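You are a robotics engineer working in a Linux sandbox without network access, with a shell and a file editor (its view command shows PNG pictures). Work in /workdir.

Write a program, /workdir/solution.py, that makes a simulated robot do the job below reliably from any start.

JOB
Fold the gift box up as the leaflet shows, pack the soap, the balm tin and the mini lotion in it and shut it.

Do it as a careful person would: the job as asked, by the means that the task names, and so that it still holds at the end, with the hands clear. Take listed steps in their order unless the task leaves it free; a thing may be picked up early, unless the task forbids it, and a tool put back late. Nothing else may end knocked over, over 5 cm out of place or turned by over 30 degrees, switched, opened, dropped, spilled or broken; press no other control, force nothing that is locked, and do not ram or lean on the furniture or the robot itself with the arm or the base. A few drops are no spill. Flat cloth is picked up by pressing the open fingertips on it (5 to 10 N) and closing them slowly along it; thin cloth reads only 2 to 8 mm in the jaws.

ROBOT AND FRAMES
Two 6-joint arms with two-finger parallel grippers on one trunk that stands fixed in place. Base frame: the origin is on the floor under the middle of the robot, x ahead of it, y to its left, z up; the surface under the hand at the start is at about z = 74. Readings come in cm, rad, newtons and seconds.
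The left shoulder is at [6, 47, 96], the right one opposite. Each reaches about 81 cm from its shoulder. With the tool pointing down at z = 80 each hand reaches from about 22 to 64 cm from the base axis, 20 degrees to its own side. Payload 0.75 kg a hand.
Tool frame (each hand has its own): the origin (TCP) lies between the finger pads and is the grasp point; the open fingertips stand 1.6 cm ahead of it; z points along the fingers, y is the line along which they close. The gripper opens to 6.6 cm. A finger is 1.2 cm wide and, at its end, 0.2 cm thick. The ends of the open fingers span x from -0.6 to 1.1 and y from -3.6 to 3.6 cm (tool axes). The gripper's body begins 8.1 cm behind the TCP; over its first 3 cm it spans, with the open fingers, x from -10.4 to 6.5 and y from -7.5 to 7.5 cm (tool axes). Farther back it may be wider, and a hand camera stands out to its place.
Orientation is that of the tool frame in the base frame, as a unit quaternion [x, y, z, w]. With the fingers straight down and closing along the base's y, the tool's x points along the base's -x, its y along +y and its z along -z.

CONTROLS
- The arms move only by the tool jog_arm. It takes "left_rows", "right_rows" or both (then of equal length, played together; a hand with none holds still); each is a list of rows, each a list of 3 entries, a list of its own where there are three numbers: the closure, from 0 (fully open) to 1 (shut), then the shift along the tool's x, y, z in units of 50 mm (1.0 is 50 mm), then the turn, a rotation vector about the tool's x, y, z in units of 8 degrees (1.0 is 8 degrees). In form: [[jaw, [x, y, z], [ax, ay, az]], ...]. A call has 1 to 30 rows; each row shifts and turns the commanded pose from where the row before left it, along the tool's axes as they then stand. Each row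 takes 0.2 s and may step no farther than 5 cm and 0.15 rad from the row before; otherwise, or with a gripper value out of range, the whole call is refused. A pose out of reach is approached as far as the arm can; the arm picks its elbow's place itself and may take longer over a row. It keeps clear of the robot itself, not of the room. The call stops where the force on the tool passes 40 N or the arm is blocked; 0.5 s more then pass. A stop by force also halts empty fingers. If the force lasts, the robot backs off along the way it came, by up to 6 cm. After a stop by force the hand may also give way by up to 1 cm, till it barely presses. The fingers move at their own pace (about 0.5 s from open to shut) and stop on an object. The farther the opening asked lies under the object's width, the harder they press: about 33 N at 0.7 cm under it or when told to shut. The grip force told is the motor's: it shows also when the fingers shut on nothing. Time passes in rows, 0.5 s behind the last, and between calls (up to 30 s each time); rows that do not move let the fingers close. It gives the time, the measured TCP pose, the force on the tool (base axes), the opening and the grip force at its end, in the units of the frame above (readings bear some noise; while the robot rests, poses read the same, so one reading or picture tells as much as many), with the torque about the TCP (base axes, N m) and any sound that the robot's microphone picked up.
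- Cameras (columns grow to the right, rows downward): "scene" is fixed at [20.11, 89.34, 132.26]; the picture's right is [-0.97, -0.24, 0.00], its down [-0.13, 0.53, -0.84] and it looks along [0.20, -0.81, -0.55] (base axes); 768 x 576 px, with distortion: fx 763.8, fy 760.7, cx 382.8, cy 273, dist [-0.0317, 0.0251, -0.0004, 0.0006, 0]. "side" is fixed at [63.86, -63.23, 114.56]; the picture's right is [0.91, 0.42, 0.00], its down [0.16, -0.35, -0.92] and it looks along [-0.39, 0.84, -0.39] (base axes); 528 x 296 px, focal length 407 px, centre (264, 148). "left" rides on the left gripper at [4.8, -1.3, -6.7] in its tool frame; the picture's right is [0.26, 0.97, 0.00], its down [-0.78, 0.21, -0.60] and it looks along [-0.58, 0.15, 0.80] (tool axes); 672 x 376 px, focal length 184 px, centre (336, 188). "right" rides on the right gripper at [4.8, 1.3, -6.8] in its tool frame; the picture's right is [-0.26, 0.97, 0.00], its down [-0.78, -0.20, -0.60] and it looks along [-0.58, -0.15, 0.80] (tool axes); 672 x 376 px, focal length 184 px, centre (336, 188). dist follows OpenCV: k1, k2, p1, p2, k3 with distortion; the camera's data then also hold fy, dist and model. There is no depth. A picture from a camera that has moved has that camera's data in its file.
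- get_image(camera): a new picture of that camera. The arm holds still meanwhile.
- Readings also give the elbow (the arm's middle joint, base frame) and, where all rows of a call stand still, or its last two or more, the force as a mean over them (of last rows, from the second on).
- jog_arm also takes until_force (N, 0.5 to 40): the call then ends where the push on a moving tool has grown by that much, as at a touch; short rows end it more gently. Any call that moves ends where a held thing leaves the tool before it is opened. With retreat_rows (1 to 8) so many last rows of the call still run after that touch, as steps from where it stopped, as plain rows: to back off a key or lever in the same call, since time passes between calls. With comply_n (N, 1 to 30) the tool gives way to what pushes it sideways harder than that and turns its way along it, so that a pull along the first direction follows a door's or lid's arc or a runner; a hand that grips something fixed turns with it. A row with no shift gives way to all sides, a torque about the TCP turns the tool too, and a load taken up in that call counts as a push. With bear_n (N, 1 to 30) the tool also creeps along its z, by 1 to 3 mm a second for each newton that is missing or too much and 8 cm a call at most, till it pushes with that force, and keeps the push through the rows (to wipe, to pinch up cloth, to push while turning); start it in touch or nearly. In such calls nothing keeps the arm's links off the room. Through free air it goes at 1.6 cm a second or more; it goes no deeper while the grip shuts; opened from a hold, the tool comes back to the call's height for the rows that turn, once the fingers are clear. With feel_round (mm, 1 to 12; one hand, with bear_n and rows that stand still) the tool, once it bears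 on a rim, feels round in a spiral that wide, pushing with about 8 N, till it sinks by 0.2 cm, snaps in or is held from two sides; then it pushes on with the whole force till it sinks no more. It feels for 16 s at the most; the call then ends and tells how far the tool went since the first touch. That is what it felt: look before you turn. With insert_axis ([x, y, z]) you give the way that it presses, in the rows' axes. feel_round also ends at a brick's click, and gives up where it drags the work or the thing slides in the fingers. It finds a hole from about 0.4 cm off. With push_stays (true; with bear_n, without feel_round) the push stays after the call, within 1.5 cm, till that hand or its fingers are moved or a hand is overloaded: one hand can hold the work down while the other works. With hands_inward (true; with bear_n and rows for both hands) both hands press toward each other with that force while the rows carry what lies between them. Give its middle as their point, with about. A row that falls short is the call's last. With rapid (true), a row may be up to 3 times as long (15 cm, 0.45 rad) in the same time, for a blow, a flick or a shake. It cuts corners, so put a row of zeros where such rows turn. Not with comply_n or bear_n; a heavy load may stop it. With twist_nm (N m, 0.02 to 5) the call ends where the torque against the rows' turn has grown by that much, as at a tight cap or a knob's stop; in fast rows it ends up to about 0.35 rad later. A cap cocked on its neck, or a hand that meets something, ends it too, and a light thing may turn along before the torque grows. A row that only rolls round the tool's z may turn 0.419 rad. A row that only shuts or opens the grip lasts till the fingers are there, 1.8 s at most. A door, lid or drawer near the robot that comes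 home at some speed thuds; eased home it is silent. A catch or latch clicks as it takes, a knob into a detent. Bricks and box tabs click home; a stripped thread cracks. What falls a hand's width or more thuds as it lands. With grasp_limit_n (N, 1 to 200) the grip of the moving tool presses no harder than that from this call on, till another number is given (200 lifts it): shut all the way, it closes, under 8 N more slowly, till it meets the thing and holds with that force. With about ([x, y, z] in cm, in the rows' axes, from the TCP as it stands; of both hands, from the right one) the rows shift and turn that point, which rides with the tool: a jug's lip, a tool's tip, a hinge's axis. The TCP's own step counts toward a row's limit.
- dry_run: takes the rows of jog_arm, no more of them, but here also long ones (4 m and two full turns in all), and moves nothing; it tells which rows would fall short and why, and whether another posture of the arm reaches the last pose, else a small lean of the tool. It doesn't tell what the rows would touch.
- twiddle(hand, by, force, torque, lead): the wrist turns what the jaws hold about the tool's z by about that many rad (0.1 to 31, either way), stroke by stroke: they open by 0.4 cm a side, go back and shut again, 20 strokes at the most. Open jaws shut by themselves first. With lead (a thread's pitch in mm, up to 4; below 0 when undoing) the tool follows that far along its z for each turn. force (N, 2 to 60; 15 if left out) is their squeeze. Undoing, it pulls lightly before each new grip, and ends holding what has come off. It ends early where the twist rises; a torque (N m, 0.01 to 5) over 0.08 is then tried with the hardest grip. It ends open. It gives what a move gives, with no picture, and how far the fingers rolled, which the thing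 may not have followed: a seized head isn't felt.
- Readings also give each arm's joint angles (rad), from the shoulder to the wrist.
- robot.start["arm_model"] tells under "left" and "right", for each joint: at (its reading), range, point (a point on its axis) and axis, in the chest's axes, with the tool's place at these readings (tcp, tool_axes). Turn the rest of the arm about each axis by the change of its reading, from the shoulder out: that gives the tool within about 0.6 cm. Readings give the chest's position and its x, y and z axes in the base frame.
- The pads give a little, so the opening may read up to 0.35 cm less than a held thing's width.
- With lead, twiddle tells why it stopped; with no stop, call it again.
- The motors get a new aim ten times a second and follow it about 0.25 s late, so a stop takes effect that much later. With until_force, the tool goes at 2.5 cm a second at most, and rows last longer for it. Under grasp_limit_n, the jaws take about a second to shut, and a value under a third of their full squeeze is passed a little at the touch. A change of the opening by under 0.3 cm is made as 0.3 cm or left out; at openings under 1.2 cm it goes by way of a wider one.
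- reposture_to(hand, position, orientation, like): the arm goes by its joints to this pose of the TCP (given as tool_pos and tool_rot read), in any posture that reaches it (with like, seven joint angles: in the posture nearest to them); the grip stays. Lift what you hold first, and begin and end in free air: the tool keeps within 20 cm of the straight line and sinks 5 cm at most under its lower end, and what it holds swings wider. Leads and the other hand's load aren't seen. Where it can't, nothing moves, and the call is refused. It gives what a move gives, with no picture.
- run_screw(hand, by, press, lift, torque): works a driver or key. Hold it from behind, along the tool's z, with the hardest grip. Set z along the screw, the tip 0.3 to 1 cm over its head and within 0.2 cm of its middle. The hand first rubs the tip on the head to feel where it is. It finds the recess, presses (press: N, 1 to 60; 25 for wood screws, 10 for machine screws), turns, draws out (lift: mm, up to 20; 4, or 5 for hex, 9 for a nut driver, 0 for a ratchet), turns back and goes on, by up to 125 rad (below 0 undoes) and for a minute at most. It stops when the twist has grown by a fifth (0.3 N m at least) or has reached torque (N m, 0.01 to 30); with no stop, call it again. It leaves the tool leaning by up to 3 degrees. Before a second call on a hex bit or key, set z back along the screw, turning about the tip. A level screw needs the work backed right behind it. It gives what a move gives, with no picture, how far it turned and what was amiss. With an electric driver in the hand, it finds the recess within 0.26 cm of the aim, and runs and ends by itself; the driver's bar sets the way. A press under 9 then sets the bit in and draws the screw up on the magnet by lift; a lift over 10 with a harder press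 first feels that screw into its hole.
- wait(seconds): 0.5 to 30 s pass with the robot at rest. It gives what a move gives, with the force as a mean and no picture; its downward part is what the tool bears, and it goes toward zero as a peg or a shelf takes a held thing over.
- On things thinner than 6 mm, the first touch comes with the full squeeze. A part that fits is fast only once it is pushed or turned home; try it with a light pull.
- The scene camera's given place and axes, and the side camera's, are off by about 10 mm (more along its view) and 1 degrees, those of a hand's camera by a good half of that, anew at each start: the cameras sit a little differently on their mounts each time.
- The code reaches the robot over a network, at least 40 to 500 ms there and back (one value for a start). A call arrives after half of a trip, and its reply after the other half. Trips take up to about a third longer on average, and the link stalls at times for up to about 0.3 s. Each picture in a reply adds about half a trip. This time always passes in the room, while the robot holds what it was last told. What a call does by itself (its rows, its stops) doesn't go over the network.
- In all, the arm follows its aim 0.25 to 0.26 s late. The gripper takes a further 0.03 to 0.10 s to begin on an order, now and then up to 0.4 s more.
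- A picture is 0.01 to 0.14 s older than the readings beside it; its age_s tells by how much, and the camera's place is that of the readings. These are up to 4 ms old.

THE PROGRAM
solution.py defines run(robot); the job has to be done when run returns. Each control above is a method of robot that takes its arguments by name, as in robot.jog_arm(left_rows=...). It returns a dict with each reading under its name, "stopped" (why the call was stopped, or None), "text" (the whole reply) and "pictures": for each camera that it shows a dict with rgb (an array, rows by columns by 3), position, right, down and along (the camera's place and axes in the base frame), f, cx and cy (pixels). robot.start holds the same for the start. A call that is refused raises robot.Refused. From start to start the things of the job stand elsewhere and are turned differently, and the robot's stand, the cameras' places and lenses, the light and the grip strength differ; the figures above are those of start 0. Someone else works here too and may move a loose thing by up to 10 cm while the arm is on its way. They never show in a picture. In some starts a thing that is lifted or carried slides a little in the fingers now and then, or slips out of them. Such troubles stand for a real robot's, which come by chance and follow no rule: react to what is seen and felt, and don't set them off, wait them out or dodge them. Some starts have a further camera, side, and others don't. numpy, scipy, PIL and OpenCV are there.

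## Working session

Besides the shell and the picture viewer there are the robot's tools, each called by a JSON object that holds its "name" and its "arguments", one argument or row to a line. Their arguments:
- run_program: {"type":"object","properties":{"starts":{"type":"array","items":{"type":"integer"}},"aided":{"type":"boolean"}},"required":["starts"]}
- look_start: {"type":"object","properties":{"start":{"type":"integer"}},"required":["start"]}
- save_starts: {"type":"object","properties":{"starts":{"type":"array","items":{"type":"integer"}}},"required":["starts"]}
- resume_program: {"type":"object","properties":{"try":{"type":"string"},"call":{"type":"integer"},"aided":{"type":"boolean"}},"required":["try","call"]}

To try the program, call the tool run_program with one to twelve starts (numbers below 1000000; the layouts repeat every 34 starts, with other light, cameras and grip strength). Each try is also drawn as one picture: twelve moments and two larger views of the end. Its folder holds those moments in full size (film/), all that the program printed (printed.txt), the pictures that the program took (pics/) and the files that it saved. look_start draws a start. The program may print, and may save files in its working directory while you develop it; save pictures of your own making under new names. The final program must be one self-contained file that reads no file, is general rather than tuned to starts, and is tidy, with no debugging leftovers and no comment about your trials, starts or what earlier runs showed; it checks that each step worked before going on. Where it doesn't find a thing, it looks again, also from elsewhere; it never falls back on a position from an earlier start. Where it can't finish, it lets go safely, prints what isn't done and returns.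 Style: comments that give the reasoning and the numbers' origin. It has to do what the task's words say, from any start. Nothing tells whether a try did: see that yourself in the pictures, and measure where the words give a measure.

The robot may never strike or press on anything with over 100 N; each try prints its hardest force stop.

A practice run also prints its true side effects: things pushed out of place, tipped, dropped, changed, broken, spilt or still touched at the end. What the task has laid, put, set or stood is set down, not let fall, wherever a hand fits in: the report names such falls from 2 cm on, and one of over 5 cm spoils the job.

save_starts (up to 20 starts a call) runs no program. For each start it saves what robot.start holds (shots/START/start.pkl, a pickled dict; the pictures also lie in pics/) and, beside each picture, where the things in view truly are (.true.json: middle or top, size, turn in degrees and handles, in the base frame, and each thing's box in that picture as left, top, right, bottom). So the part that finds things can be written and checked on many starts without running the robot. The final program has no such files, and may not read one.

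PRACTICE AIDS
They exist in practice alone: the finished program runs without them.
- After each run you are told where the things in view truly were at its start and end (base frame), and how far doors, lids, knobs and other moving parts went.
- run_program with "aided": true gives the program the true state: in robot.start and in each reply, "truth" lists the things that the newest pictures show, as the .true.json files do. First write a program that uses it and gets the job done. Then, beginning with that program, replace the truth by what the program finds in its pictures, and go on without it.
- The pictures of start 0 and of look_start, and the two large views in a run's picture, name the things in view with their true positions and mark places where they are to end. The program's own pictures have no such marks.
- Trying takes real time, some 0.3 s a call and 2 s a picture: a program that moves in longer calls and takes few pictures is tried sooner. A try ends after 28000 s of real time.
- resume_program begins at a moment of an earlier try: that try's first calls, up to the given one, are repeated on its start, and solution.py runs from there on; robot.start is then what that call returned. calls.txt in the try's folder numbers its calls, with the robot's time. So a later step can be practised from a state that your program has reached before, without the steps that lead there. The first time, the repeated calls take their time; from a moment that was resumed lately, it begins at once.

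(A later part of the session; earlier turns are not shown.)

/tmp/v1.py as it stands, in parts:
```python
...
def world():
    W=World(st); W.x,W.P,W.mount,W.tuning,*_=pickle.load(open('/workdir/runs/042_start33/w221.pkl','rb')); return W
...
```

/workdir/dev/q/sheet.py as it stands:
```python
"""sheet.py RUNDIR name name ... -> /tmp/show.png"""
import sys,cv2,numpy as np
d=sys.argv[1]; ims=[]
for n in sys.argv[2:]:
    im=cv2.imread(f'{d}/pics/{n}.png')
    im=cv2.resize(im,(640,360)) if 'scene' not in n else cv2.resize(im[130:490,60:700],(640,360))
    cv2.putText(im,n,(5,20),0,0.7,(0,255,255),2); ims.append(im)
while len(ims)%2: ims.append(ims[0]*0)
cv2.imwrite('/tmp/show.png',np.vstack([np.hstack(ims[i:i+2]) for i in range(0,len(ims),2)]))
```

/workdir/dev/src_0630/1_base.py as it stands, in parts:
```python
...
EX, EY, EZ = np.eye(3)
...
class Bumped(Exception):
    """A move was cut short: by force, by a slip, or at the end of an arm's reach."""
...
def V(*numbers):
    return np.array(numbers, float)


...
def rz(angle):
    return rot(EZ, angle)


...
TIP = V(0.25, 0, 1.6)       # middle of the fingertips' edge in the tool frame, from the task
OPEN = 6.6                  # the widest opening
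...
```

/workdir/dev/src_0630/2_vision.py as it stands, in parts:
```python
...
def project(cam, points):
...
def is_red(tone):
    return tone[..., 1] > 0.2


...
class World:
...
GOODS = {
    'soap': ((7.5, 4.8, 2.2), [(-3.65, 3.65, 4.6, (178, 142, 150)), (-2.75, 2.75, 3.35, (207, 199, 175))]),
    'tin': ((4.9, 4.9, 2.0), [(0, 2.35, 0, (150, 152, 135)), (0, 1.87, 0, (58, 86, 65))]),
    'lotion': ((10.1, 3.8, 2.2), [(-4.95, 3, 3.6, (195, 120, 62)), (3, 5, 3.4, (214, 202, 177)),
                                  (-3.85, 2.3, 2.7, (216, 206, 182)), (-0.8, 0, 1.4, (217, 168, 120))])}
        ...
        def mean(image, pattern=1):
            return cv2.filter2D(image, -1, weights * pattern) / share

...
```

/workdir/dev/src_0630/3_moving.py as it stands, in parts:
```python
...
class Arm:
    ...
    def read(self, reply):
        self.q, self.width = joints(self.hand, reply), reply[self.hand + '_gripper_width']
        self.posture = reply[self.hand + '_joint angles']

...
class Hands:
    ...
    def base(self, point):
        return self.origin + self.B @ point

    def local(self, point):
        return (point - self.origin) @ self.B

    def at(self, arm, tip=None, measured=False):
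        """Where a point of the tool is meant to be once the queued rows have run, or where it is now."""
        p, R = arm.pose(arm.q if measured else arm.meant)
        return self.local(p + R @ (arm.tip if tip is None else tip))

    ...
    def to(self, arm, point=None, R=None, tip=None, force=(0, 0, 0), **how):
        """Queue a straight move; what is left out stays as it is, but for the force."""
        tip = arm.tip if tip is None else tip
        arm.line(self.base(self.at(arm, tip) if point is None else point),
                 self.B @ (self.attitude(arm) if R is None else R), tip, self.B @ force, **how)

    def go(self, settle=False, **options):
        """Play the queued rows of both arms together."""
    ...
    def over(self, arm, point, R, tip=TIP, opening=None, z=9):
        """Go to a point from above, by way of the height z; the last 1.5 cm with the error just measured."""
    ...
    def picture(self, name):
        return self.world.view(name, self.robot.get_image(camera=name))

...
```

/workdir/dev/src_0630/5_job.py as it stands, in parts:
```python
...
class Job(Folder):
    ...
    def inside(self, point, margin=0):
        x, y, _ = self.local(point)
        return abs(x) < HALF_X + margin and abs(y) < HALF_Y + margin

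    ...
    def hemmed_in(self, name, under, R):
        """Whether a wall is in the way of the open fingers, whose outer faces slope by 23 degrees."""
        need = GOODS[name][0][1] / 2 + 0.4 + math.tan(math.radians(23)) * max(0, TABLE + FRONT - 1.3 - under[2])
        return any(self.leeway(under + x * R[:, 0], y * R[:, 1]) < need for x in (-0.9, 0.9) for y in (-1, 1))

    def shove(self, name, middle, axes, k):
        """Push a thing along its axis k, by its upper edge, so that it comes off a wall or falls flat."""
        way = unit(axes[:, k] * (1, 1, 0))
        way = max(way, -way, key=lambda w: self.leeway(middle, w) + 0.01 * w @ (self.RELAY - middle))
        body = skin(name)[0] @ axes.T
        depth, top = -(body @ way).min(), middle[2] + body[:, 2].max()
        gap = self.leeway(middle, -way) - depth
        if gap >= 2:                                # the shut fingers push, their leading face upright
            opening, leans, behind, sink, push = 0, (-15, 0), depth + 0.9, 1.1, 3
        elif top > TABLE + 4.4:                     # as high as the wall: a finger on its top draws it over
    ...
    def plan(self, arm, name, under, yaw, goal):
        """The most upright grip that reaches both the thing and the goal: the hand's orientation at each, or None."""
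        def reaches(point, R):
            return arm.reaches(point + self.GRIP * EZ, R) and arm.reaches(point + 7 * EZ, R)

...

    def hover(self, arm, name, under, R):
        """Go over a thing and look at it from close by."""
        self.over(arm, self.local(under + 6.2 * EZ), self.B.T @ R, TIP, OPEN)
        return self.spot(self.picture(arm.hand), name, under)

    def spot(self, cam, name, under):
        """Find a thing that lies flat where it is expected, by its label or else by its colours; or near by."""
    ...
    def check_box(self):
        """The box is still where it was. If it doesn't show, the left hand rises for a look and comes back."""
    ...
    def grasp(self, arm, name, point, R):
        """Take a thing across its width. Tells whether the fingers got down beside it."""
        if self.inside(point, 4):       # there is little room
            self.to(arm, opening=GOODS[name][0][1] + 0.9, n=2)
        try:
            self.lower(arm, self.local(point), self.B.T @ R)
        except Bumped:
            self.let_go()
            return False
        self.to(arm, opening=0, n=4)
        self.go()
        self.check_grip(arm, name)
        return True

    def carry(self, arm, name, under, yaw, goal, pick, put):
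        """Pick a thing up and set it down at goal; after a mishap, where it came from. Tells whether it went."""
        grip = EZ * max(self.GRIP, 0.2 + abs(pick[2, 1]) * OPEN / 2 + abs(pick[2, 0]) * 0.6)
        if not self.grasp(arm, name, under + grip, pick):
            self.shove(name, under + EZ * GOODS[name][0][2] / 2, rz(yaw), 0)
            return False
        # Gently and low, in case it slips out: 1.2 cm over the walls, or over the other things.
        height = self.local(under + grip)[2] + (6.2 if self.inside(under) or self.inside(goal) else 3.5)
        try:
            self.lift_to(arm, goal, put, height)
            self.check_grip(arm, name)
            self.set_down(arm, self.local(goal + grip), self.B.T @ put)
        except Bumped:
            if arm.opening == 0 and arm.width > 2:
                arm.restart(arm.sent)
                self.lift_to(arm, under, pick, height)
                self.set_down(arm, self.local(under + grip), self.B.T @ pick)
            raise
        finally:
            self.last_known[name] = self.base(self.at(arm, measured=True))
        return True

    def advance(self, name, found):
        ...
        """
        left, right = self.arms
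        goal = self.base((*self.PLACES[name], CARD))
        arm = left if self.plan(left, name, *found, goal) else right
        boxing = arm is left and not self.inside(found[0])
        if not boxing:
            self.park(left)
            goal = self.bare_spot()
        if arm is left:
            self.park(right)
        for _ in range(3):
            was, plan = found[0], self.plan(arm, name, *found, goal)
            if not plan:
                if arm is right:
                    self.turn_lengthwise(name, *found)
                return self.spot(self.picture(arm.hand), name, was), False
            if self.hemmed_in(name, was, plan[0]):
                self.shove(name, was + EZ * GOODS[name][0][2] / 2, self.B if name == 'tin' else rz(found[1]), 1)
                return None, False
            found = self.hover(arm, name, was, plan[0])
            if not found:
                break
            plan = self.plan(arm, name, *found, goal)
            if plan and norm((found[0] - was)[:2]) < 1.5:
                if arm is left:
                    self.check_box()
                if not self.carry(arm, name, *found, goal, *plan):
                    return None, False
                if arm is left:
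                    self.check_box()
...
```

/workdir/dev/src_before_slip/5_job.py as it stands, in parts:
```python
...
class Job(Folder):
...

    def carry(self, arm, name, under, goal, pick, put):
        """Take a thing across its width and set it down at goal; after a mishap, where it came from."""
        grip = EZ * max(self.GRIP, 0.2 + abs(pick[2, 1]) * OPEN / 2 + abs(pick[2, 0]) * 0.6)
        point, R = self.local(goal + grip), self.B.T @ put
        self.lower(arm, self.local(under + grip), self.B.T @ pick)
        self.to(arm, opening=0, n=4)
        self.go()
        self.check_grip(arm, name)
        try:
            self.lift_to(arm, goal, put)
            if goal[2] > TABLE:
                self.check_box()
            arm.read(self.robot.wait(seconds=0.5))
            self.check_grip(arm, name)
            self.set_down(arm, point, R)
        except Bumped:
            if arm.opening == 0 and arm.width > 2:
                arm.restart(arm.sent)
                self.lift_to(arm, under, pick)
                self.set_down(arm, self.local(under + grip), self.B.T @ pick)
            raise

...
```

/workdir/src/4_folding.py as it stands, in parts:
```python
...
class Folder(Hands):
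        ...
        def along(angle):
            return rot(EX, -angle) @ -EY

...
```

View /tmp/show.png

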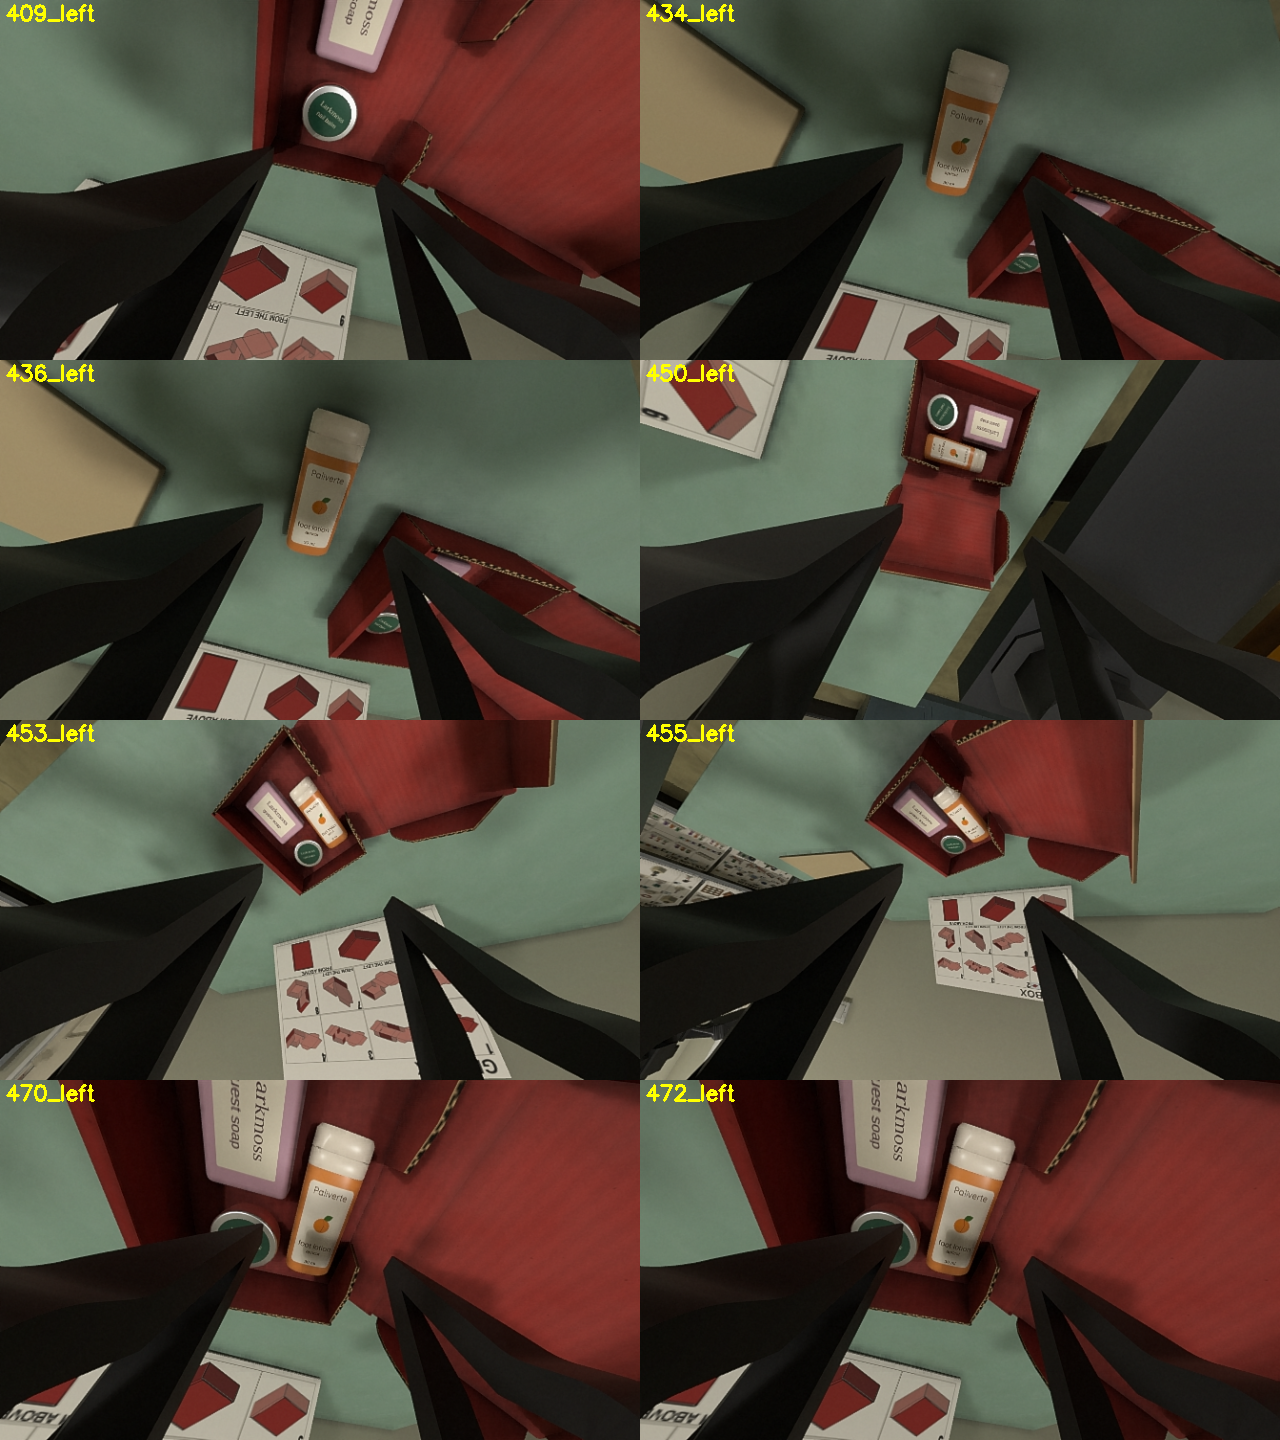

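```bash
cd /workdir && sed -n '360,373p;398,470p' runs/111_start1004/calls.txt | awk '{printf "%s:%s:%s  ", $1,$2,$4}' | fold -w 200; echo; python3 dev/q/sheet.py runs/111_start1004 487_left 511_left 549_left 587_left 619_left 636_left 663_left 687_left; cp solution.py /tmp/final_0630.py
```

```text
360:813.2:get_image  361:813.9:get_image  362:814.4:get_image  363:816.2:jog_arm  364:817.2:jog_arm  365:819.0:jog_arm  366:823.2:jog_arm  367:824.6:jog_arm  368:825.6:jog_arm  369:826.6:jog_arm  370:
829.7:jog_arm  371:830.0:get_image  372:830.4:get_image  373:831.1:get_image  398:872.0:get_image  399:873.7:get_image  400:874.1:get_image  401:875.9:jog_arm  402:877.0:jog_arm  403:878.6:jog_arm  40
4:882.0:jog_arm  405:883.4:jog_arm  406:884.8:jog_arm  407:886.4:jog_arm  408:887.4:reposture_to  409:888.8:jog_arm  410:891.6:jog_arm  411:892.6:reposture_to  412:897.2:jog_arm  413:897.5:get_image  
414:898.0:get_image  415:899.9:jog_arm  416:906.7:jog_arm  417:907.0:get_image  418:909.2:jog_arm  419:909.5:get_image  420:911.8:jog_arm  421:916.0:jog_arm  422:916.4:get_image  423:920.6:jog_arm  42
4:920.9:get_image  425:928.5:jog_arm  426:928.8:get_image  427:931.4:jog_arm  428:931.6:get_image  429:933.4:jog_arm  430:933.7:get_image  431:936.4:jog_arm  432:938.9:jog_arm  433:939.9:jog_arm  434:
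940.2:get_image  435:941.3:get_image  436:941.8:get_image  437:944.1:jog_arm  438:945.1:jog_arm  439:946.5:jog_arm  440:948.0:jog_arm  441:949.0:reposture_to  442:950.4:jog_arm  443:953.7:jog_arm  444
:954.7:reposture_to  445:955.7:jog_arm  446:961.1:jog_arm  447:962.1:jog_arm  448:966.9:jog_arm  449:970.0:jog_arm  450:970.3:get_image  451:970.8:get_image  452:972.7:jog_arm  453:979.5:jog_arm  454:
979.8:get_image  455:982.0:jog_arm  456:982.2:get_image  457:985.0:jog_arm  458:989.0:jog_arm  459:989.3:get_image  460:993.5:jog_arm  461:993.8:get_image  462:1001.6:jog_arm  463:1001.9:get_image  46
4:1004.5:jog_arm  465:1004.8:get_image  466:1006.5:jog_arm  467:1006.8:get_image  468:1009.6:jog_arm  469:1010.6:jog_arm  470:1013.2:jog_arm  
```

View /tmp/show.png

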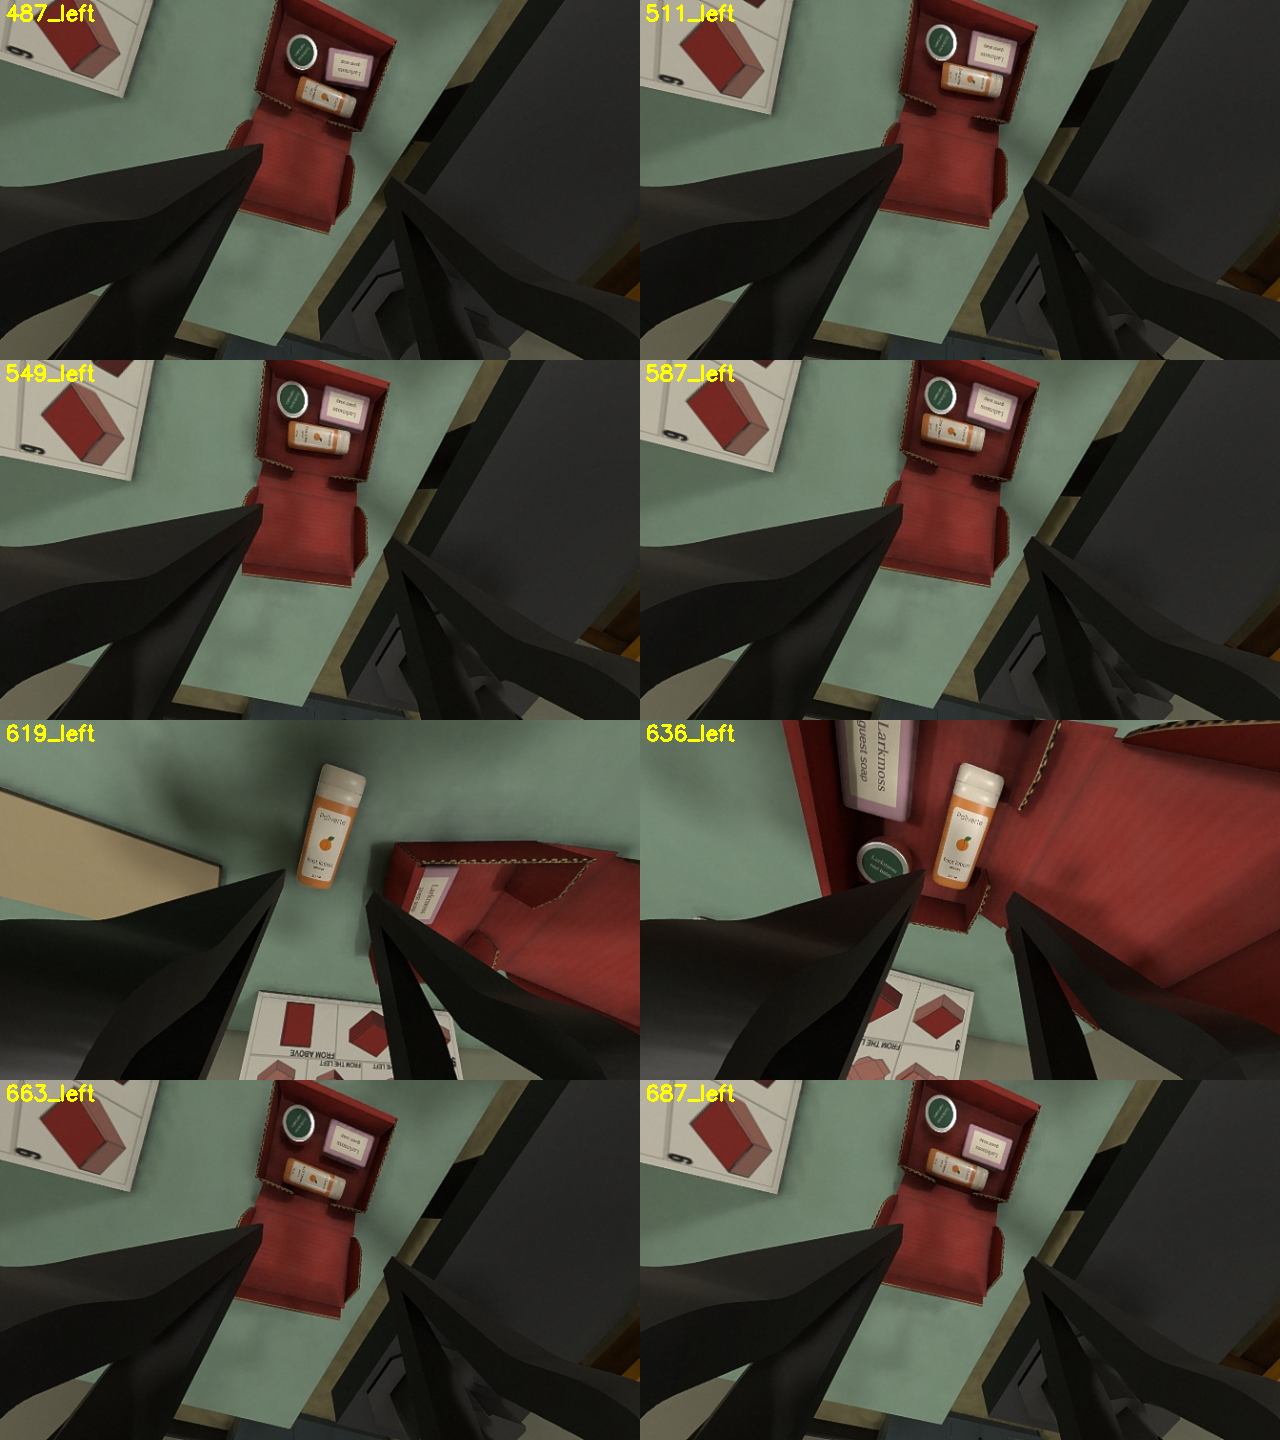

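```bash
cd /workdir && sed -n 80,140p dev/debug.py | cut -c1-260; echo ----; cat dev/x_drop.py; echo ----; cat dev/x_slip.py; echo ---; cat dev/x_out.py; echo ---; cat dev/x_off.py; echo; cat dev/sum | head -30; ls runs/109_start25[0-9] | grep -E '^w[0-9]+.pkl|^runs' | tr '\n' ' ' | fold -w 200 | head -30
```

```text
    return _repeat0(s, what, tries, done, act2)
def _pg(s, name):
    if D.get('skip') and name != D['skip']: return
    D['skip'] = name; _save(s, 'w'); D['skip'] = None; log(f"-- #{D['calls']} t={D['t']:.0f} pack {name}"); return _pg0(s, name)
_fb0 = find_body
def find_body(cams, name, poses, around, span, level=False):
    r = _fb0(cams, name, poses, around, span, level); t = D['T'].get(name)
    if t:
        pickle.dump(dict(cams=[{k: v for k, v in c.items() if k != 'tone'} for c in cams], T=t, t0=D['t0'], name=name, around=around, poses=poses, span=span, level=level), open(f"b{D['calls']}.pkl", 'wb'))
    log(f"#{D['calls']} BODY {name} n{len(cams)} sc {r[0]:.2f} {_f(r[1])} T{np.degrees(np.arccos(min(1, abs(r[2][2, 2])))):.0f}", f"| {_f(V(*t['centre']) - V(*D['t0'][:2], 0))} T{t['tilt']}{'?' * t.get('old', 0)}" if t else '')
    return r
_pic0 = Hands.picture
def _pic(s, name):
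    cam = _pic0(s, name)
    if s.STEPS[D['step']] == 'pack': pickle.dump(dict(cam={k: v for k, v in cam.items() if k != 'tone'}, T={n: D['T'].get(n) for n in GOODS}, t0=D['t0']), open(f"g{D['calls']}.pkl", 'wb'))
    return cam
Hands.picture = _pic
Hands.go, Hands.look, Folder.repeat, World.fit, find_good, Job.pack_good = _go, _look, _repeat, _fit, _findgood, _pg
STOP = None
def run(robot):
    import traceback
    if RESUME:
        S = pickle.loads(base64.b64decode(RESUME)); D.update(S['D']); robot = Spy(robot)
        job = Job.__new__(Job); W = job.world = World.__new__(World); W.x, W.P, W.mount, W.calibrating = S['x'], S['P'], S['mount'], S['cal']
        job.robot, job.origin, job.B = robot, S['origin'], S['B']; job.left, job.right = job.arms = [Arm.__new__(Arm), Arm.__new__(Arm)]
        for a, d in zip(job.arms, S['arms']): a.__dict__.update(d, world=W)
        job.cameras = ['scene', 'left']; job.clicks = 0; job.last_known = {}; job.__dict__.update(S['attrs']); job.pinching = S['pinch'] and getattr(job, S['pinch'])
    else:
        robot = Spy(robot); job = Job(robot)
    for k, step in list(enumerate(job.STEPS))[D['step']:]:
        if step == STOP: break
        D['step'] = k; _save(job, 'w'); log(f"== #{D['calls']} t={D['t']:.0f} {step}")
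        try:
            getattr(job, step)()
            if step == 'survey':
                x = job.world.x
                if 'gift_box' in D['T']: D['t0'] = V(*D['T']['gift_box']['centre'][:2], 0) - V(*job.origin[:2], 0)
                log('cal', D['fits'], np.degrees(x[:6]).round(1), np.degrees(x[15:21]).round(1), D['t0'], _f((*job.origin[:2], job.world.yaw)))
        except (Stuck, Bumped, robot.Refused) as trouble:
            log('STOPPED', step, repr(trouble), [f'{f.name}:{f.lineno}' for f in traceback.extract_tb(trouble.__traceback__)][-4:]); job.let_go(); print('stopped at', step, trouble); return
    log('FINISHED', f"t={D['t']:.0f}", _truth(job)); print('finished')
----


# each good slips at the given shares of the carry, one after the other
SLIPS = dict(soap=[0.78, 0.92], tin=[0.54, 0.7], lotion=[0.52])
_lt0 = Job.lift_to; _pg1 = Job.pack_good
def _lt(s, arm, point, R, h):
    todo = SLIPS.get(D['name'] + ('_r' if arm is s.right else ''))
    if not todo or s.inside(s.base(s.at(arm))): return _lt0(s, arm, point, R, h)
    s.up(arm, h); a = s.at(arm); b = s.local(V(*point[:2], TABLE + h)); u = todo.pop(0)
    R0 = s.attitude(arm); Rm = R0 @ turn(Rotation.from_matrix(R0.T @ s.B.T @ R).as_rotvec() * u)
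    s.to(arm, a + (b - a) * u, Rm, step=2); s.to(arm, a + (b - a) * (u + 0.1), opening=OPEN, n=1); s.to(arm, n=2)
    s.go(); t = D['T'][D['name']]; log('DROP', D['name'], u, _f(s.at(arm)))
    raise Bumped('imitated')
def _pgd(s, name): D['name'] = name; return _pg1(s, name)
Job.lift_to, Job.pack_good = _lt, _pgd
_rk0 = Job.shove
def _rk(s, name, m, axes, k):
    log('RAKE', name, k, _f(s.local(m))); _rk0(s, name, m, axes, k)
Job.shove = _rk
# give up early in tests
_vw0 = Job.views
def _vw(s, p):
    D['nv'] = D.get('nv', 0) + 1
    if D['nv'] > 22: raise Stuck('test budget')
    return _vw0(s, p)
Job.views = _vw
----
_to0=Hands.to; _n=[0]
def _to(s,arm,point=None,R=None,*a,**k):
    _to0(s,arm,point,R,*a,**k)
    if sys._getframe(1).f_code.co_name=='swing' and s.STEPS[D['step']]=='crease_front':
        _n[0]+=1
        if _n[0]==3:
            s.go(); _to0(s,arm,opening=0.9,n=3); s.go(); _to0(s,arm,opening=0,n=3); s.go()
Hands.to=_to
---
_carry0 = Job.carry
def _carry(s, arm, name, under, yaw, goal, pick, put):
    if arm is s.left and s.inside(under) and not getattr(s, 'was_out', 0):
        s.was_out = 1
        goal = s.RELAY.copy()
        _carry0(s, arm, name, under, yaw, goal, pick, pick)
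        return False
    return _carry0(s, arm, name, under, yaw, goal, pick, put)
Job.carry = _carry
---
# the box is not where the model has it at the first try
_tuck0 = Job.tuck_flap
def _tuck(s, start):
    if not D.get('tucked'):
        D['tucked'] = 1
        s.origin = s.origin + s.B @ V(*OFFSET)
    return _tuck0(s, start)
Job.tuck_flap = _tuck
OFFSET = (0, 0.9, 0.35)

#!/usr/bin/env python3
"""sum RUNPREFIX: what was not plain sailing"""
import sys,glob,re,collections
for r in sorted(glob.glob('/workdir/runs/'+sys.argv[1]+'*')):
    L=open(r+'/log.txt').read().split('\n'); out=[]; tries=collections.Counter(); looks=collections.Counter()
    for l in L:
        if l.startswith('cal'): out.append('cal '+l.split()[1])
        elif l.startswith('-- ') and 'try:' in l: tries[re.sub(r'^the | does not.*| is not.*','',l.split('try: ')[1])]+=1
        elif ' LOOK ' in l or ' CHECK ' in l:
            f=l.split()[2]; last=re.findall(r'[SL]|[sl]!',f)[-2:]; looks['/'.join(sorted(last,key=str.lower))]+=1
            if len(re.findall(r'[SL]|[sl]!',f))>6 or all('!' in x for x in last): out.append(' '.join(l.split()[:3]))
            off=[o for o in re.findall(r' ([a-z]+[+-]\d+)',l.split('|')[0].partition('OFF')[2]) if abs(int(re.search(r'[+-]\d+',o)[0]))>7 and o[:2] not in ('wt','iw') and not (o[0]=='f' and o[1]=='-' and ' l=9' in l)]
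            if off: out.append(l.split()[0]+' OFF '+' '.join(off))
        elif 'BUMP' in l: out.append(' '.join(l.split()[:2])+' BUMP '+re.sub(r'stopped in | \(the readings.*|; the comm.*','',l.split('BUMPED ')[1])[:70])
        elif 'thud' in l: out.append(' '.join(l.split()[:2])+' thud')
        elif l.startswith('STOP'): out.append(l[:200])
        elif l.startswith('FINI'): out.append(' '.join(w for w in l.split() if w.startswith(('FINI','t=','bw','l=','wt','f='))))
    print('##',r[-12:],{k:v for k,v in tries.items() if v>(3 if k=='blank' else 2 if k=='box' else 1)},{k:v for k,v in looks.items() if k!='L/S'}); print('   '+'; '.join(o for o in out if o!='cal SLLLLLLLLRRRRRRRRS'))
runs/109_start252: w0.pkl w109.pkl w118.pkl w127.pkl w136.pkl w155.pkl w174.pkl w191.pkl w205.pkl w217.pkl w231.pkl w274.pkl w312.pkl w355.pkl w359.pkl w380.pkl w40.pkl w49.pkl w74.pkl w95.pkl runs/10
9_start253: w0.pkl w113.pkl w127.pkl w136.pkl w145.pkl w154.pkl w173.pkl w192.pkl w209.pkl w223.pkl w235.pkl w249.pkl w292.pkl w330.pkl w371.pkl w375.pkl w396.pkl w40.pkl w49.pkl w58.pkl w67.pkl w92.p
kl runs/109_start254: w0.pkl w106.pkl w119.pkl w128.pkl w137.pkl w146.pkl w165.pkl w184.pkl w201.pkl w215.pkl w227.pkl w241.pkl w284.pkl w322.pkl w364.pkl w368.pkl w389.pkl w43.pkl w52.pkl w61.pkl w85
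.pkl runs/109_start255: w0.pkl w117.pkl w130.pkl w139.pkl w148.pkl w157.pkl w175.pkl w194.pkl w211.pkl w225.pkl w237.pkl w251.pkl w294.pkl w332.pkl w372.pkl w376.pkl w397.pkl w40.pkl w49.pkl w58.pkl w
71.pkl w93.pkl runs/109_start256: w0.pkl w101.pkl w109.pkl w130.pkl w144.pkl w153.pkl w162.pkl w171.pkl w190.pkl w209.pkl w226.pkl w240.pkl w252.pkl w266.pkl w309.pkl w347.pkl w40.pkl w417.pkl w421.pk
l w442.pkl w49.pkl w58.pkl w67.pkl w76.pkl runs/109_start257: w0.pkl w113.pkl w127.pkl w136.pkl w145.pkl w154.pkl w172.pkl w193.pkl w210.pkl w224.pkl w236.pkl w250.pkl w294.pkl w361.pkl w40.pkl w402.p
kl w406.pkl w427.pkl w49.pkl w58.pkl w83.pkl w92.pkl runs/109_start258: w0.pkl w109.pkl w117.pkl w139.pkl w153.pkl w162.pkl w171.pkl w180.pkl w199.pkl w219.pkl w232.pkl w248.pkl w265.pkl w279.pkl w291
.pkl w305.pkl w380.pkl w40.pkl w418.pkl w459.pkl w463.pkl w485.pkl w49.pkl w58.pkl w67.pkl w76.pkl w85.pkl runs/109_start259: w0.pkl w104.pkl w137.pkl w158.pkl w172.pkl w181.pkl w190.pkl w199.pkl w218
.pkl w237.pkl w254.pkl w268.pkl w280.pkl w294.pkl w377.pkl w40.pkl w415.pkl w456.pkl w460.pkl w481.pkl w49.pkl w58.pkl w67.pkl w76.pkl w89.pkl 
```

```bash
cd /workdir && dev/ls runs/109_start257 "== .* pack" "== .* shut" | cut -c1-190 | grep -v FIND | head -90
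```

```text
== #250 t=588 pack
-- #250 t=588 pack soap
-- #250 t=588 try: the box does not stay in place
#251 slide<act2 r -3.7,-6.9,2.5 e 0.7,-0.1,1.1 F -4,-6,6 w0.84 g33 | 0.5,-0.5,0.0 bw=40 f=58 iw=91 wt=89  
#252 act2<stand_box r -7.6,-6.6,8.9 e -0.2,0.1,-0.1 F -0,0,-2 w2.62 | -0.2,-1.0,-1.0 bw=40 f=58 iw=91 wt=88  
#255 LOOK LSLSLS at 38.9,16.6,13.4 wt=88 iw=92 bw=39 f=56  | -0.1,-0.2,0.6 bw=40 f=58 iw=91 wt=88
#257 sweep<read_labels r -6.4,-23.7,21.0 e 0.1,0.1,0.1 F 3,4,-0 | -0.1,-0.2,0.6 bw=40 f=58 iw=91 wt=88  
#261 sweep<bare_spot r -5.5,-17.9,21.1 e -0.3,0.0,0.1 F -6,-5,-1 | -0.1,-0.2,0.6 bw=40 f=58 iw=91 wt=88  
#263 sweep<bare_spot r -5.1,-17.7,20.9 e 0.1,0.2,-0.1 F 4,5,1 | -0.1,-0.2,0.6 bw=40 f=58 iw=91 wt=88  
#270 grasp<carry r 16.2,-40.3,1.3 e 0.3,-0.1,-0.4 F 7,1,2 w4.96 | -0.1,-0.2,0.6 bw=40 f=58 iw=91? wt=88?  
#271 lift_to<carry r -6.7,-13.6,5.2 e 0.2,0.3,0.0 F 5,4,-2 w4.92 | -0.1,-0.2,0.6 bw=40? f=58 iw=91 wt=88  
#274 set_down<carry r -7.0,-14.1,0.7 e -0.2,-0.2,-0.2 F -1,-2,4 w4.91 | -0.1,-0.2,0.6 bw=40? f=58 iw=91 wt=88  
#275 set_down<carry r -6.7,-14.1,9.9 e 0.2,-0.1,-0.1 F -0,-0,-2 w5.81 | -0.1,-0.2,0.6 bw=40? f=58 iw=91 wt=88  
#283 CHECK SLSLSl!
#286 grasp<carry l -7.8,-13.8,0.4 e -0.2,0.1,-0.2 F -1,5,0 w4.71 | -0.1,-0.1,0.5 bw=40 f=58? iw=91 wt=88  
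#287 lift_to<carry l -3.4,-1.6,6.8 e -0.2,-0.3,-0.0 F 3,-4,-1 w4.71 | -0.1,-0.1,0.5 bw=40 f=58? iw=91 wt=88  
#290 set_down<carry l -3.2,-1.2,0.8 e 0.1,0.1,-0.2 F 1,-1,0 w4.71 | -0.1,-0.1,0.5 bw=40 f=58? iw=91 wt=88  
#291 set_down<carry l -3.0,-1.4,9.9 e 0.2,-0.0,-0.1 F 0,0,-2 w5.61 | -0.1,-0.1,0.5 bw=40 f=58? iw=91 wt=88  
-- #294 t=650 pack tin
#296 sweep<read_labels r -6.8,-23.7,20.7 e -0.2,0.0,-0.3 F -4,-4,-1 | -0.1,-0.1,0.7 bw=40 f=58 iw=91 wt=88  
#300 sweep<bare_spot r -5.2,-17.9,21.2 e -0.0,-0.0,0.2 F -6,-6,-1 | -0.1,-0.1,0.7 bw=40 f=58 iw=91 wt=88  
#302 sweep<bare_spot r -5.1,-17.7,21.1 e 0.1,0.1,0.1 F 4,5,1 | -0.1,-0.1,0.7 bw=40 f=58 iw=91 wt=88  
#309 grasp<carry r 7.5,-42.5,1.2 e -0.2,0.0,-0.3 F 0,-1,2 w4.71 | -0.1,-0.1,0.7 bw=40 f=58 iw=91? wt=88?  
#310 lift_to<carry r -7.1,-13.5,5.1 e -0.3,0.4,0.2 F -1,-0,0 w4.71 | -0.1,-0.1,0.7 bw=40? f=58 iw=91 wt=88  
#313 set_down<carry r -6.8,-14.1,0.5 e 0.0,-0.2,-0.2 F 1,2,6 w4.71 | -0.1,-0.1,0.7 bw=40? f=58 iw=91 wt=88  
#314 set_down<carry r -6.8,-14.2,9.7 e -0.0,-0.3,-0.3 F 0,-1,-2 w5.61 | -0.1,-0.1,0.7 bw=40? f=58 iw=91 wt=88  
#321 CHECK Sl!Sl!Sl!
#324 grasp<carry l -6.9,-14.0,0.5 e -0.1,0.2,-0.2 F -1,5,2 w4.71 | -0.1,-0.1,0.8 bw=40 f=58? iw=91 wt=88  
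#325 lift_to<carry l 2.6,-4.3,6.8 e -1.8,-2.9,-0.0 F 0,-1,0 w0.00 | -0.1,-0.0,0.8 bw=40 f=58? iw=91 wt=88 stopped in row 15 (left hand): the held thing left the tool; the commanded pose is n
#326 let_go<pack_good r -15.5,-36.1,23.8 e 0.2,0.0,0.1 F 2,0,-1 | -0.1,-0.0,0.8 bw=40 f=58? iw=91 wt=88  
#327 let_go<pack_good r -15.5,-36.1,23.8 e 0.2,0.0,0.1 F 1,1,-1 | -0.1,-0.0,0.8 bw=40 f=58? iw=91 wt=88  
#329 let_go<pack_good l 2.7,-4.6,7.4 e 0.1,-0.3,0.6 F 3,-5,-1 w1.50 | -0.1,-0.0,0.8 bw=40 f=58? iw=91 wt=88  
#330 let_go<pack_good l 2.5,-4.2,20.9 e -0.1,0.1,0.9 F 1,0,-2 w2.64 | -0.1,-0.0,0.8 bw=40 f=58? iw=91 wt=88  
#334 LOOK LSLSLS at 38.9,16.7,13.2 wt=88 iw=92 bw=39 f=56  | -0.1,-0.1,0.8 bw=40 f=58 iw=91 wt=88
#336 views<search l 1.7,-2.4,22.7 e 0.2,0.3,-0.2 F -3,3,-1 | -0.1,-0.1,0.8 bw=40? f=58? iw=91 wt=88  
#338 views<search l -3.6,5.1,20.0 e 0.2,-0.1,0.2 F 3,-2,0 | -0.1,-0.1,0.8 bw=40 f=58 iw=91 wt=88  
#341 views<search r -6.7,-13.8,18.6 e -0.1,-0.0,-0.2 F -4,-3,0 | -0.1,-0.1,0.8 bw=40? f=58 iw=91 wt=88  
#344 BODY tin n4 sc 0.80 43.6,3.4,75.5 T22 | 43.7,3.5,75.0 T180
#348 BODY tin n1 sc 0.94 43.5,3.4,75.5 T0 | 43.7,3.5,75.0 T180
#350 CHECK Sl!Sl!Sl!
#353 grasp<carry l 1.6,-13.8,1.1 e 0.1,0.1,-0.1 F 3,-1,7 w4.52 | -0.1,-0.0,0.8 bw=40 f=58? iw=91 wt=88  
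#354 lift_to<carry l 4.3,-1.5,7.2 e -0.1,-0.2,-0.2 F 3,-4,-2 w4.52 | -0.1,-0.0,0.8 bw=40 f=58? iw=91 wt=88  
#357 set_down<carry l 4.5,-1.3,1.4 e 0.1,0.1,0.4 F -5,6,16 w4.52 | -0.1,-0.0,0.8 bw=40 f=58? iw=91 wt=88  
#358 set_down<carry l 4.6,-1.5,9.8 e 0.2,-0.1,-0.2 F -1,-0,-2 w5.42 | -0.1,-0.1,0.8 bw=40 f=58? iw=91 wt=88  
#360 CHECK SLSLSl!
#361 BODY tin n1 sc 0.96 43.8,16.4,75.3 T0 | 43.6,16.4,75.3 T180
-- #361 t=756 pack lotion
#363 sweep<read_labels r -6.9,-23.7,20.4 e -0.4,0.1,-0.6 F -3,-3,-0 | -0.1,-0.1,0.8 bw=40 f=58 iw=91 wt=88  
#367 sweep<bare_spot r -5.1,-18.0,21.4 e 0.1,-0.1,0.4 F -6,-6,-2 | -0.1,-0.1,0.8 bw=40 f=58 iw=91 wt=88  
#369 sweep<bare_spot r -5.0,-17.8,20.9 e 0.1,0.1,-0.1 F 4,5,0 | -0.1,-0.1,0.8 bw=40 f=58 iw=91 wt=88  
#376 grasp<carry r -1.0,-43.4,1.4 e 0.0,0.0,-0.1 F 0,0,4 w3.60 | -0.1,-0.1,0.8 bw=40 f=58 iw=91? wt=88?  
#377 lift_to<carry r -7.0,-14.1,4.8 e -0.2,-0.2,-0.2 F -6,-5,-1 w3.60 | -0.1,-0.1,0.8 bw=40? f=58 iw=91 wt=88  
#380 set_down<carry r -6.8,-13.8,0.6 e 0.0,0.1,-0.0 F -0,-0,6 w3.60 | -0.1,-0.1,0.8 bw=40? f=58 iw=91 wt=88  
#381 set_down<carry r -6.8,-13.9,9.6 e -0.0,0.0,-0.4 F -0,-0,-2 w4.50 | -0.1,-0.1,0.8 bw=40? f=58 iw=91 wt=88  
#389 CHECK Sl!Sl!Sl!
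#392 grasp<carry l -7.1,-13.8,0.5 e 0.1,0.1,-0.2 F 1,-1,4 w3.59 | -0.1,-0.1,0.6 bw=40 f=58? iw=91 wt=88  
#393 lift_to<carry l 0.5,3.8,6.8 e 0.1,0.1,-0.1 F 2,-3,-2 w3.59 | -0.1,-0.1,0.6 bw=40 f=58? iw=91 wt=88  
#396 set_down<carry l 0.4,4.0,0.8 e -0.1,0.3,-0.2 F -2,2,2 w3.59 | -0.1,-0.1,0.6 bw=40 f=58? iw=91 wt=88  
#397 set_down<carry l 0.6,3.5,10.1 e 0.2,-0.2,0.1 F 0,-0,-2 w4.49 | -0.1,-0.1,0.6 bw=40 f=58? iw=91 wt=88  
#401 pack<run l 0.1,1.7,14.2 e 0.1,-0.3,0.2 F 1,-1,-1 | -0.1,-0.1,0.8 bw=40 f=58? iw=91 wt=88  
#402 BODY tin n1 sc 0.97 43.7,16.4,75.3 T0 | 43.6,16.4,75.3 T180
== #402 t=818 shut
```

```bash
cd /workdir && python3 - <<'EOF'
p='src/5_job.py'; s=open(p).read()
def rep(a,b):
    global s
    assert s.count(a)==1,(s.count(a),a); s=s.replace(a,b)
rep('''    def shove(self, name, middle, axes, k):
''','''    def holds(self, name, under, R):
        """Grips that no wall hinders, the planned one first. In the box they go along a thing, or round the tin."""
        length, width, _ = GOODS[name][0]
        shares = sorted(np.linspace(-1, 1, 13), key=abs) if self.inside(under) else [0]
        holds = [(under + 0.4 * u * (length - width) * R[:, 0], rz(90 * u * (name == 'tin')) @ R) for u in shares]
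        return [hold for hold in holds if not self.hemmed_in(name, *hold)]

    @staticmethod
    def crowding(cam, name, under, R):
        """In tenths, how much of the room for the fingers is not the floor's red in a close picture."""
        _, width, height = GOODS[name][0]
        room = V(*((x, side * (width / 2 + y), -height)
                   for x in (-0.9, -0.3, 0.3, 0.9) for y in (0.4, 0.7, 1) for side in (1, -1)))
        pixels = project(cam, under + room @ R.T)[None].astype(np.float32)
        return round(10 - 10 * is_red(cv2.remap(cam['tone'], pixels, None, cv2.INTER_LINEAR)).mean())

    def shove(self, name, middle, axes, k):
''')
rep('''    def hover(self, arm, name, under, R):
        """Go over a thing and look at it from close by."""
        self.over(arm, self.local(under + 6.2 * EZ), self.B.T @ R, TIP, OPEN)
        return self.spot(self.picture(arm.hand), name, under)

''','')
rep('''    def carry(self, arm, name, under, yaw, goal, pick, put):
''','''    def carry(self, arm, name, under, goal, pick, put):
''')
rep('''            self.shove(name, under + EZ * GOODS[name][0][2] / 2, rz(yaw), 0)
            return False
''','''            return False
''')
rep('''        return True

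    def advance(''','''        return True

    def move_good(self, arm, name, cam, under, yaw, goal, pick, put):
        """Carry a thing by its freest grip, and see where it then lies. If the fingers find no room, push it along."""
        holds = [hold for hold in self.holds(name, under, pick) if arm.reaches(*hold)] or [(under, pick)]
        point, pick = min(holds, key=lambda hold: self.crowding(cam, name, *hold))
        if arm is self.left:
            self.check_box()
        if not self.carry(arm, name, point, goal + put @ pick.T @ (point - under), pick, put):
            self.shove(name, under + EZ * GOODS[name][0][2] / 2, rz(yaw), 0)
            return None
        if arm is self.left:
            self.check_box()
        return self.spot(self.picture(arm.hand), name, goal)

    def advance(''')
rep('''            if self.hemmed_in(name, was, plan[0]):
''','''            if not self.holds(name, was, plan[0]):
''')
rep('''            found = self.hover(arm, name, was, plan[0])
            if not found:
''','''            self.over(arm, self.local(was + 6.2 * EZ), self.B.T @ plan[0], TIP, OPEN)       # for a close look
            cam = self.picture(arm.hand)
            found = self.spot(cam, name, was)
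            if not found:
''')
rep('''                if arm is left:
                    self.check_box()
                if not self.carry(arm, name, *found, goal, *plan):
                    return None, False
                if arm is left:
                    self.check_box()
                return self.spot(self.picture(arm.hand), name, goal), boxing
''','''                return self.move_good(arm, name, cam, *found, goal, *plan), boxing
''')
open(p,'w').write(s)
EOF
cat > dev/x_in.py <<'EOF'


# a good is let fall at given box-frame places (x, y, turn), one after the other
_lt0 = Job.lift_to; _pg1 = Job.pack_good
def _lt(s, arm, point, R, h):
    todo = DROPS.get(D['name'])
    if not todo or arm is s.right or s.inside(s.base(s.at(arm))) or not s.inside(point): return _lt0(s, arm, point, R, h)
    x, y, a = todo.pop(0)
    _lt0(s, arm, s.base((x, y, 0)), rz(a) @ R, h)
    s.to(arm, opening=OPEN, n=1); s.to(arm, n=2); s.go(); log('DROP', D['name'], x, y, a)
    raise Bumped('imitated')
def _pgd(s, name): D['name'] = name; return _pg1(s, name)
Job.lift_to, Job.pack_good = _lt, _pgd
_rk0 = Job.shove
def _rk(s, name, m, axes, k):
    log('SHOVE', name, k, _f(s.local(m))); _rk0(s, name, m, axes, k)
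Job.shove = _rk
_ca0 = Job.carry
def _ca(s, arm, name, under, goal, pick, put):
    if s.inside(under):
        log('TAKE', name, _f(s.local(under)), f"{math.degrees(math.atan2(*(s.B.T @ pick)[1::-1, 0])):.0f}", 'crowd', D.pop('cr', ''), '|', ' '.join(f"{n} {_f(s.local(V(*D['T'][n]['centre']) - V(*D['t0'][:2], 0)))} y{D['T'][n]['yaw'] - s.world.yaw:.0f} T{D['T'][n]['tilt']}" for n in GOODS if n in D['T']))
    D.pop('cr', '')
    ok = _ca0(s, arm, name, under, goal, pick, put)
    if not ok: log('NO ROOM')
    return ok
Job.carry = _ca
_cr0 = Job.crowding
def _cr(cam, name, under, R):
    r = _cr0(cam, name, under, R); D['cr'] = D.get('cr', '') + str(min(r, 9)); return r
Job.crowding = staticmethod(_cr)
EOF
echo "DROPS = dict(lotion=[(2.7, 3.1, 0), (-1.5, 3.1, 0), (-2.5, 4.1, 5), (1, 2.6, 12), (3, 4.2, -8)])" > /tmp/d.py; grep -h -e "-- #.* pack " runs/109_start25[2-5]/log.txt runs/109_start26*/log.txt | awk '{printf "%s %s; ", $2,$5}'; dev/mk runs/109_start252/w312.pkl stop=shut dev/x_in.py /tmp/d.py; sed -n '/def move_good/,/def pack_good/p' src/5_job.py
```

```text
#231 soap; #274 tin; #312 lotion; #249 soap; #292 tin; #330 lotion; #241 soap; #284 tin; #322 lotion; #251 soap; #294 tin; #332 lotion; #240 soap; #284 tin; #322 lotion; #276 soap; #319 tin; #357 lotion; #240 soap; #283 tin; #321 lotion; #260 soap; #303 tin; #341 lotion;     def move_good(self, arm, name, cam, under, yaw, goal, pick, put):
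        """Carry a thing by its freest grip, and see where it then lies. If the fingers find no room, push it along."""
        holds = [hold for hold in self.holds(name, under, pick) if arm.reaches(*hold)] or [(under, pick)]
        point, pick = min(holds, key=lambda hold: self.crowding(cam, name, *hold))
        if arm is self.left:
            self.check_box()
        if not self.carry(arm, name, point, goal + put @ pick.T @ (point - under), pick, put):
            self.shove(name, under + EZ * GOODS[name][0][2] / 2, rz(yaw), 0)
            return None
        if arm is self.left:
            self.check_box()
        return self.spot(self.picture(arm.hand), name, goal)

    def advance(self, name, found):
        """Bring a thing one stage on. Gives where it is then seen, and whether it was set down in the box.

        Only the right hand reaches the board and only the left one stands upright over the box, so they relay.
        What has fallen into the box, or lies amiss there, is taken out and packed anew.
        """
        left, right = self.arms
        goal = self.base((*self.PLACES[name], CARD))
        arm = left if self.plan(left, name, *found, goal) else right
        boxing = arm is left and not self.inside(found[0])
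        if not boxing:
            self.park(left)
            goal = self.bare_spot()
        if arm is left:
            self.park(right)
        for _ in range(3):
            was, plan = found[0], self.plan(arm, name, *found, goal)
            if not plan:
                if arm is right:
                    self.turn_lengthwise(name, *found)
                return self.spot(self.picture(arm.hand), name, was), False
            if not self.holds(name, was, plan[0]):
                self.shove(name, was + EZ * GOODS[name][0][2] / 2, self.B if name == 'tin' else rz(found[1]), 1)
                return None, False
            self.over(arm, self.local(was + 6.2 * EZ), self.B.T @ plan[0], TIP, OPEN)       # for a close look
            cam = self.picture(arm.hand)
            found = self.spot(cam, name, was)
            if not found:
                break
            plan = self.plan(arm, name, *found, goal)
            if plan and norm((found[0] - was)[:2]) < 1.5:
                return self.move_good(arm, name, cam, *found, goal, *plan), boxing
        return found, False

    def pack_good(self, name):
```

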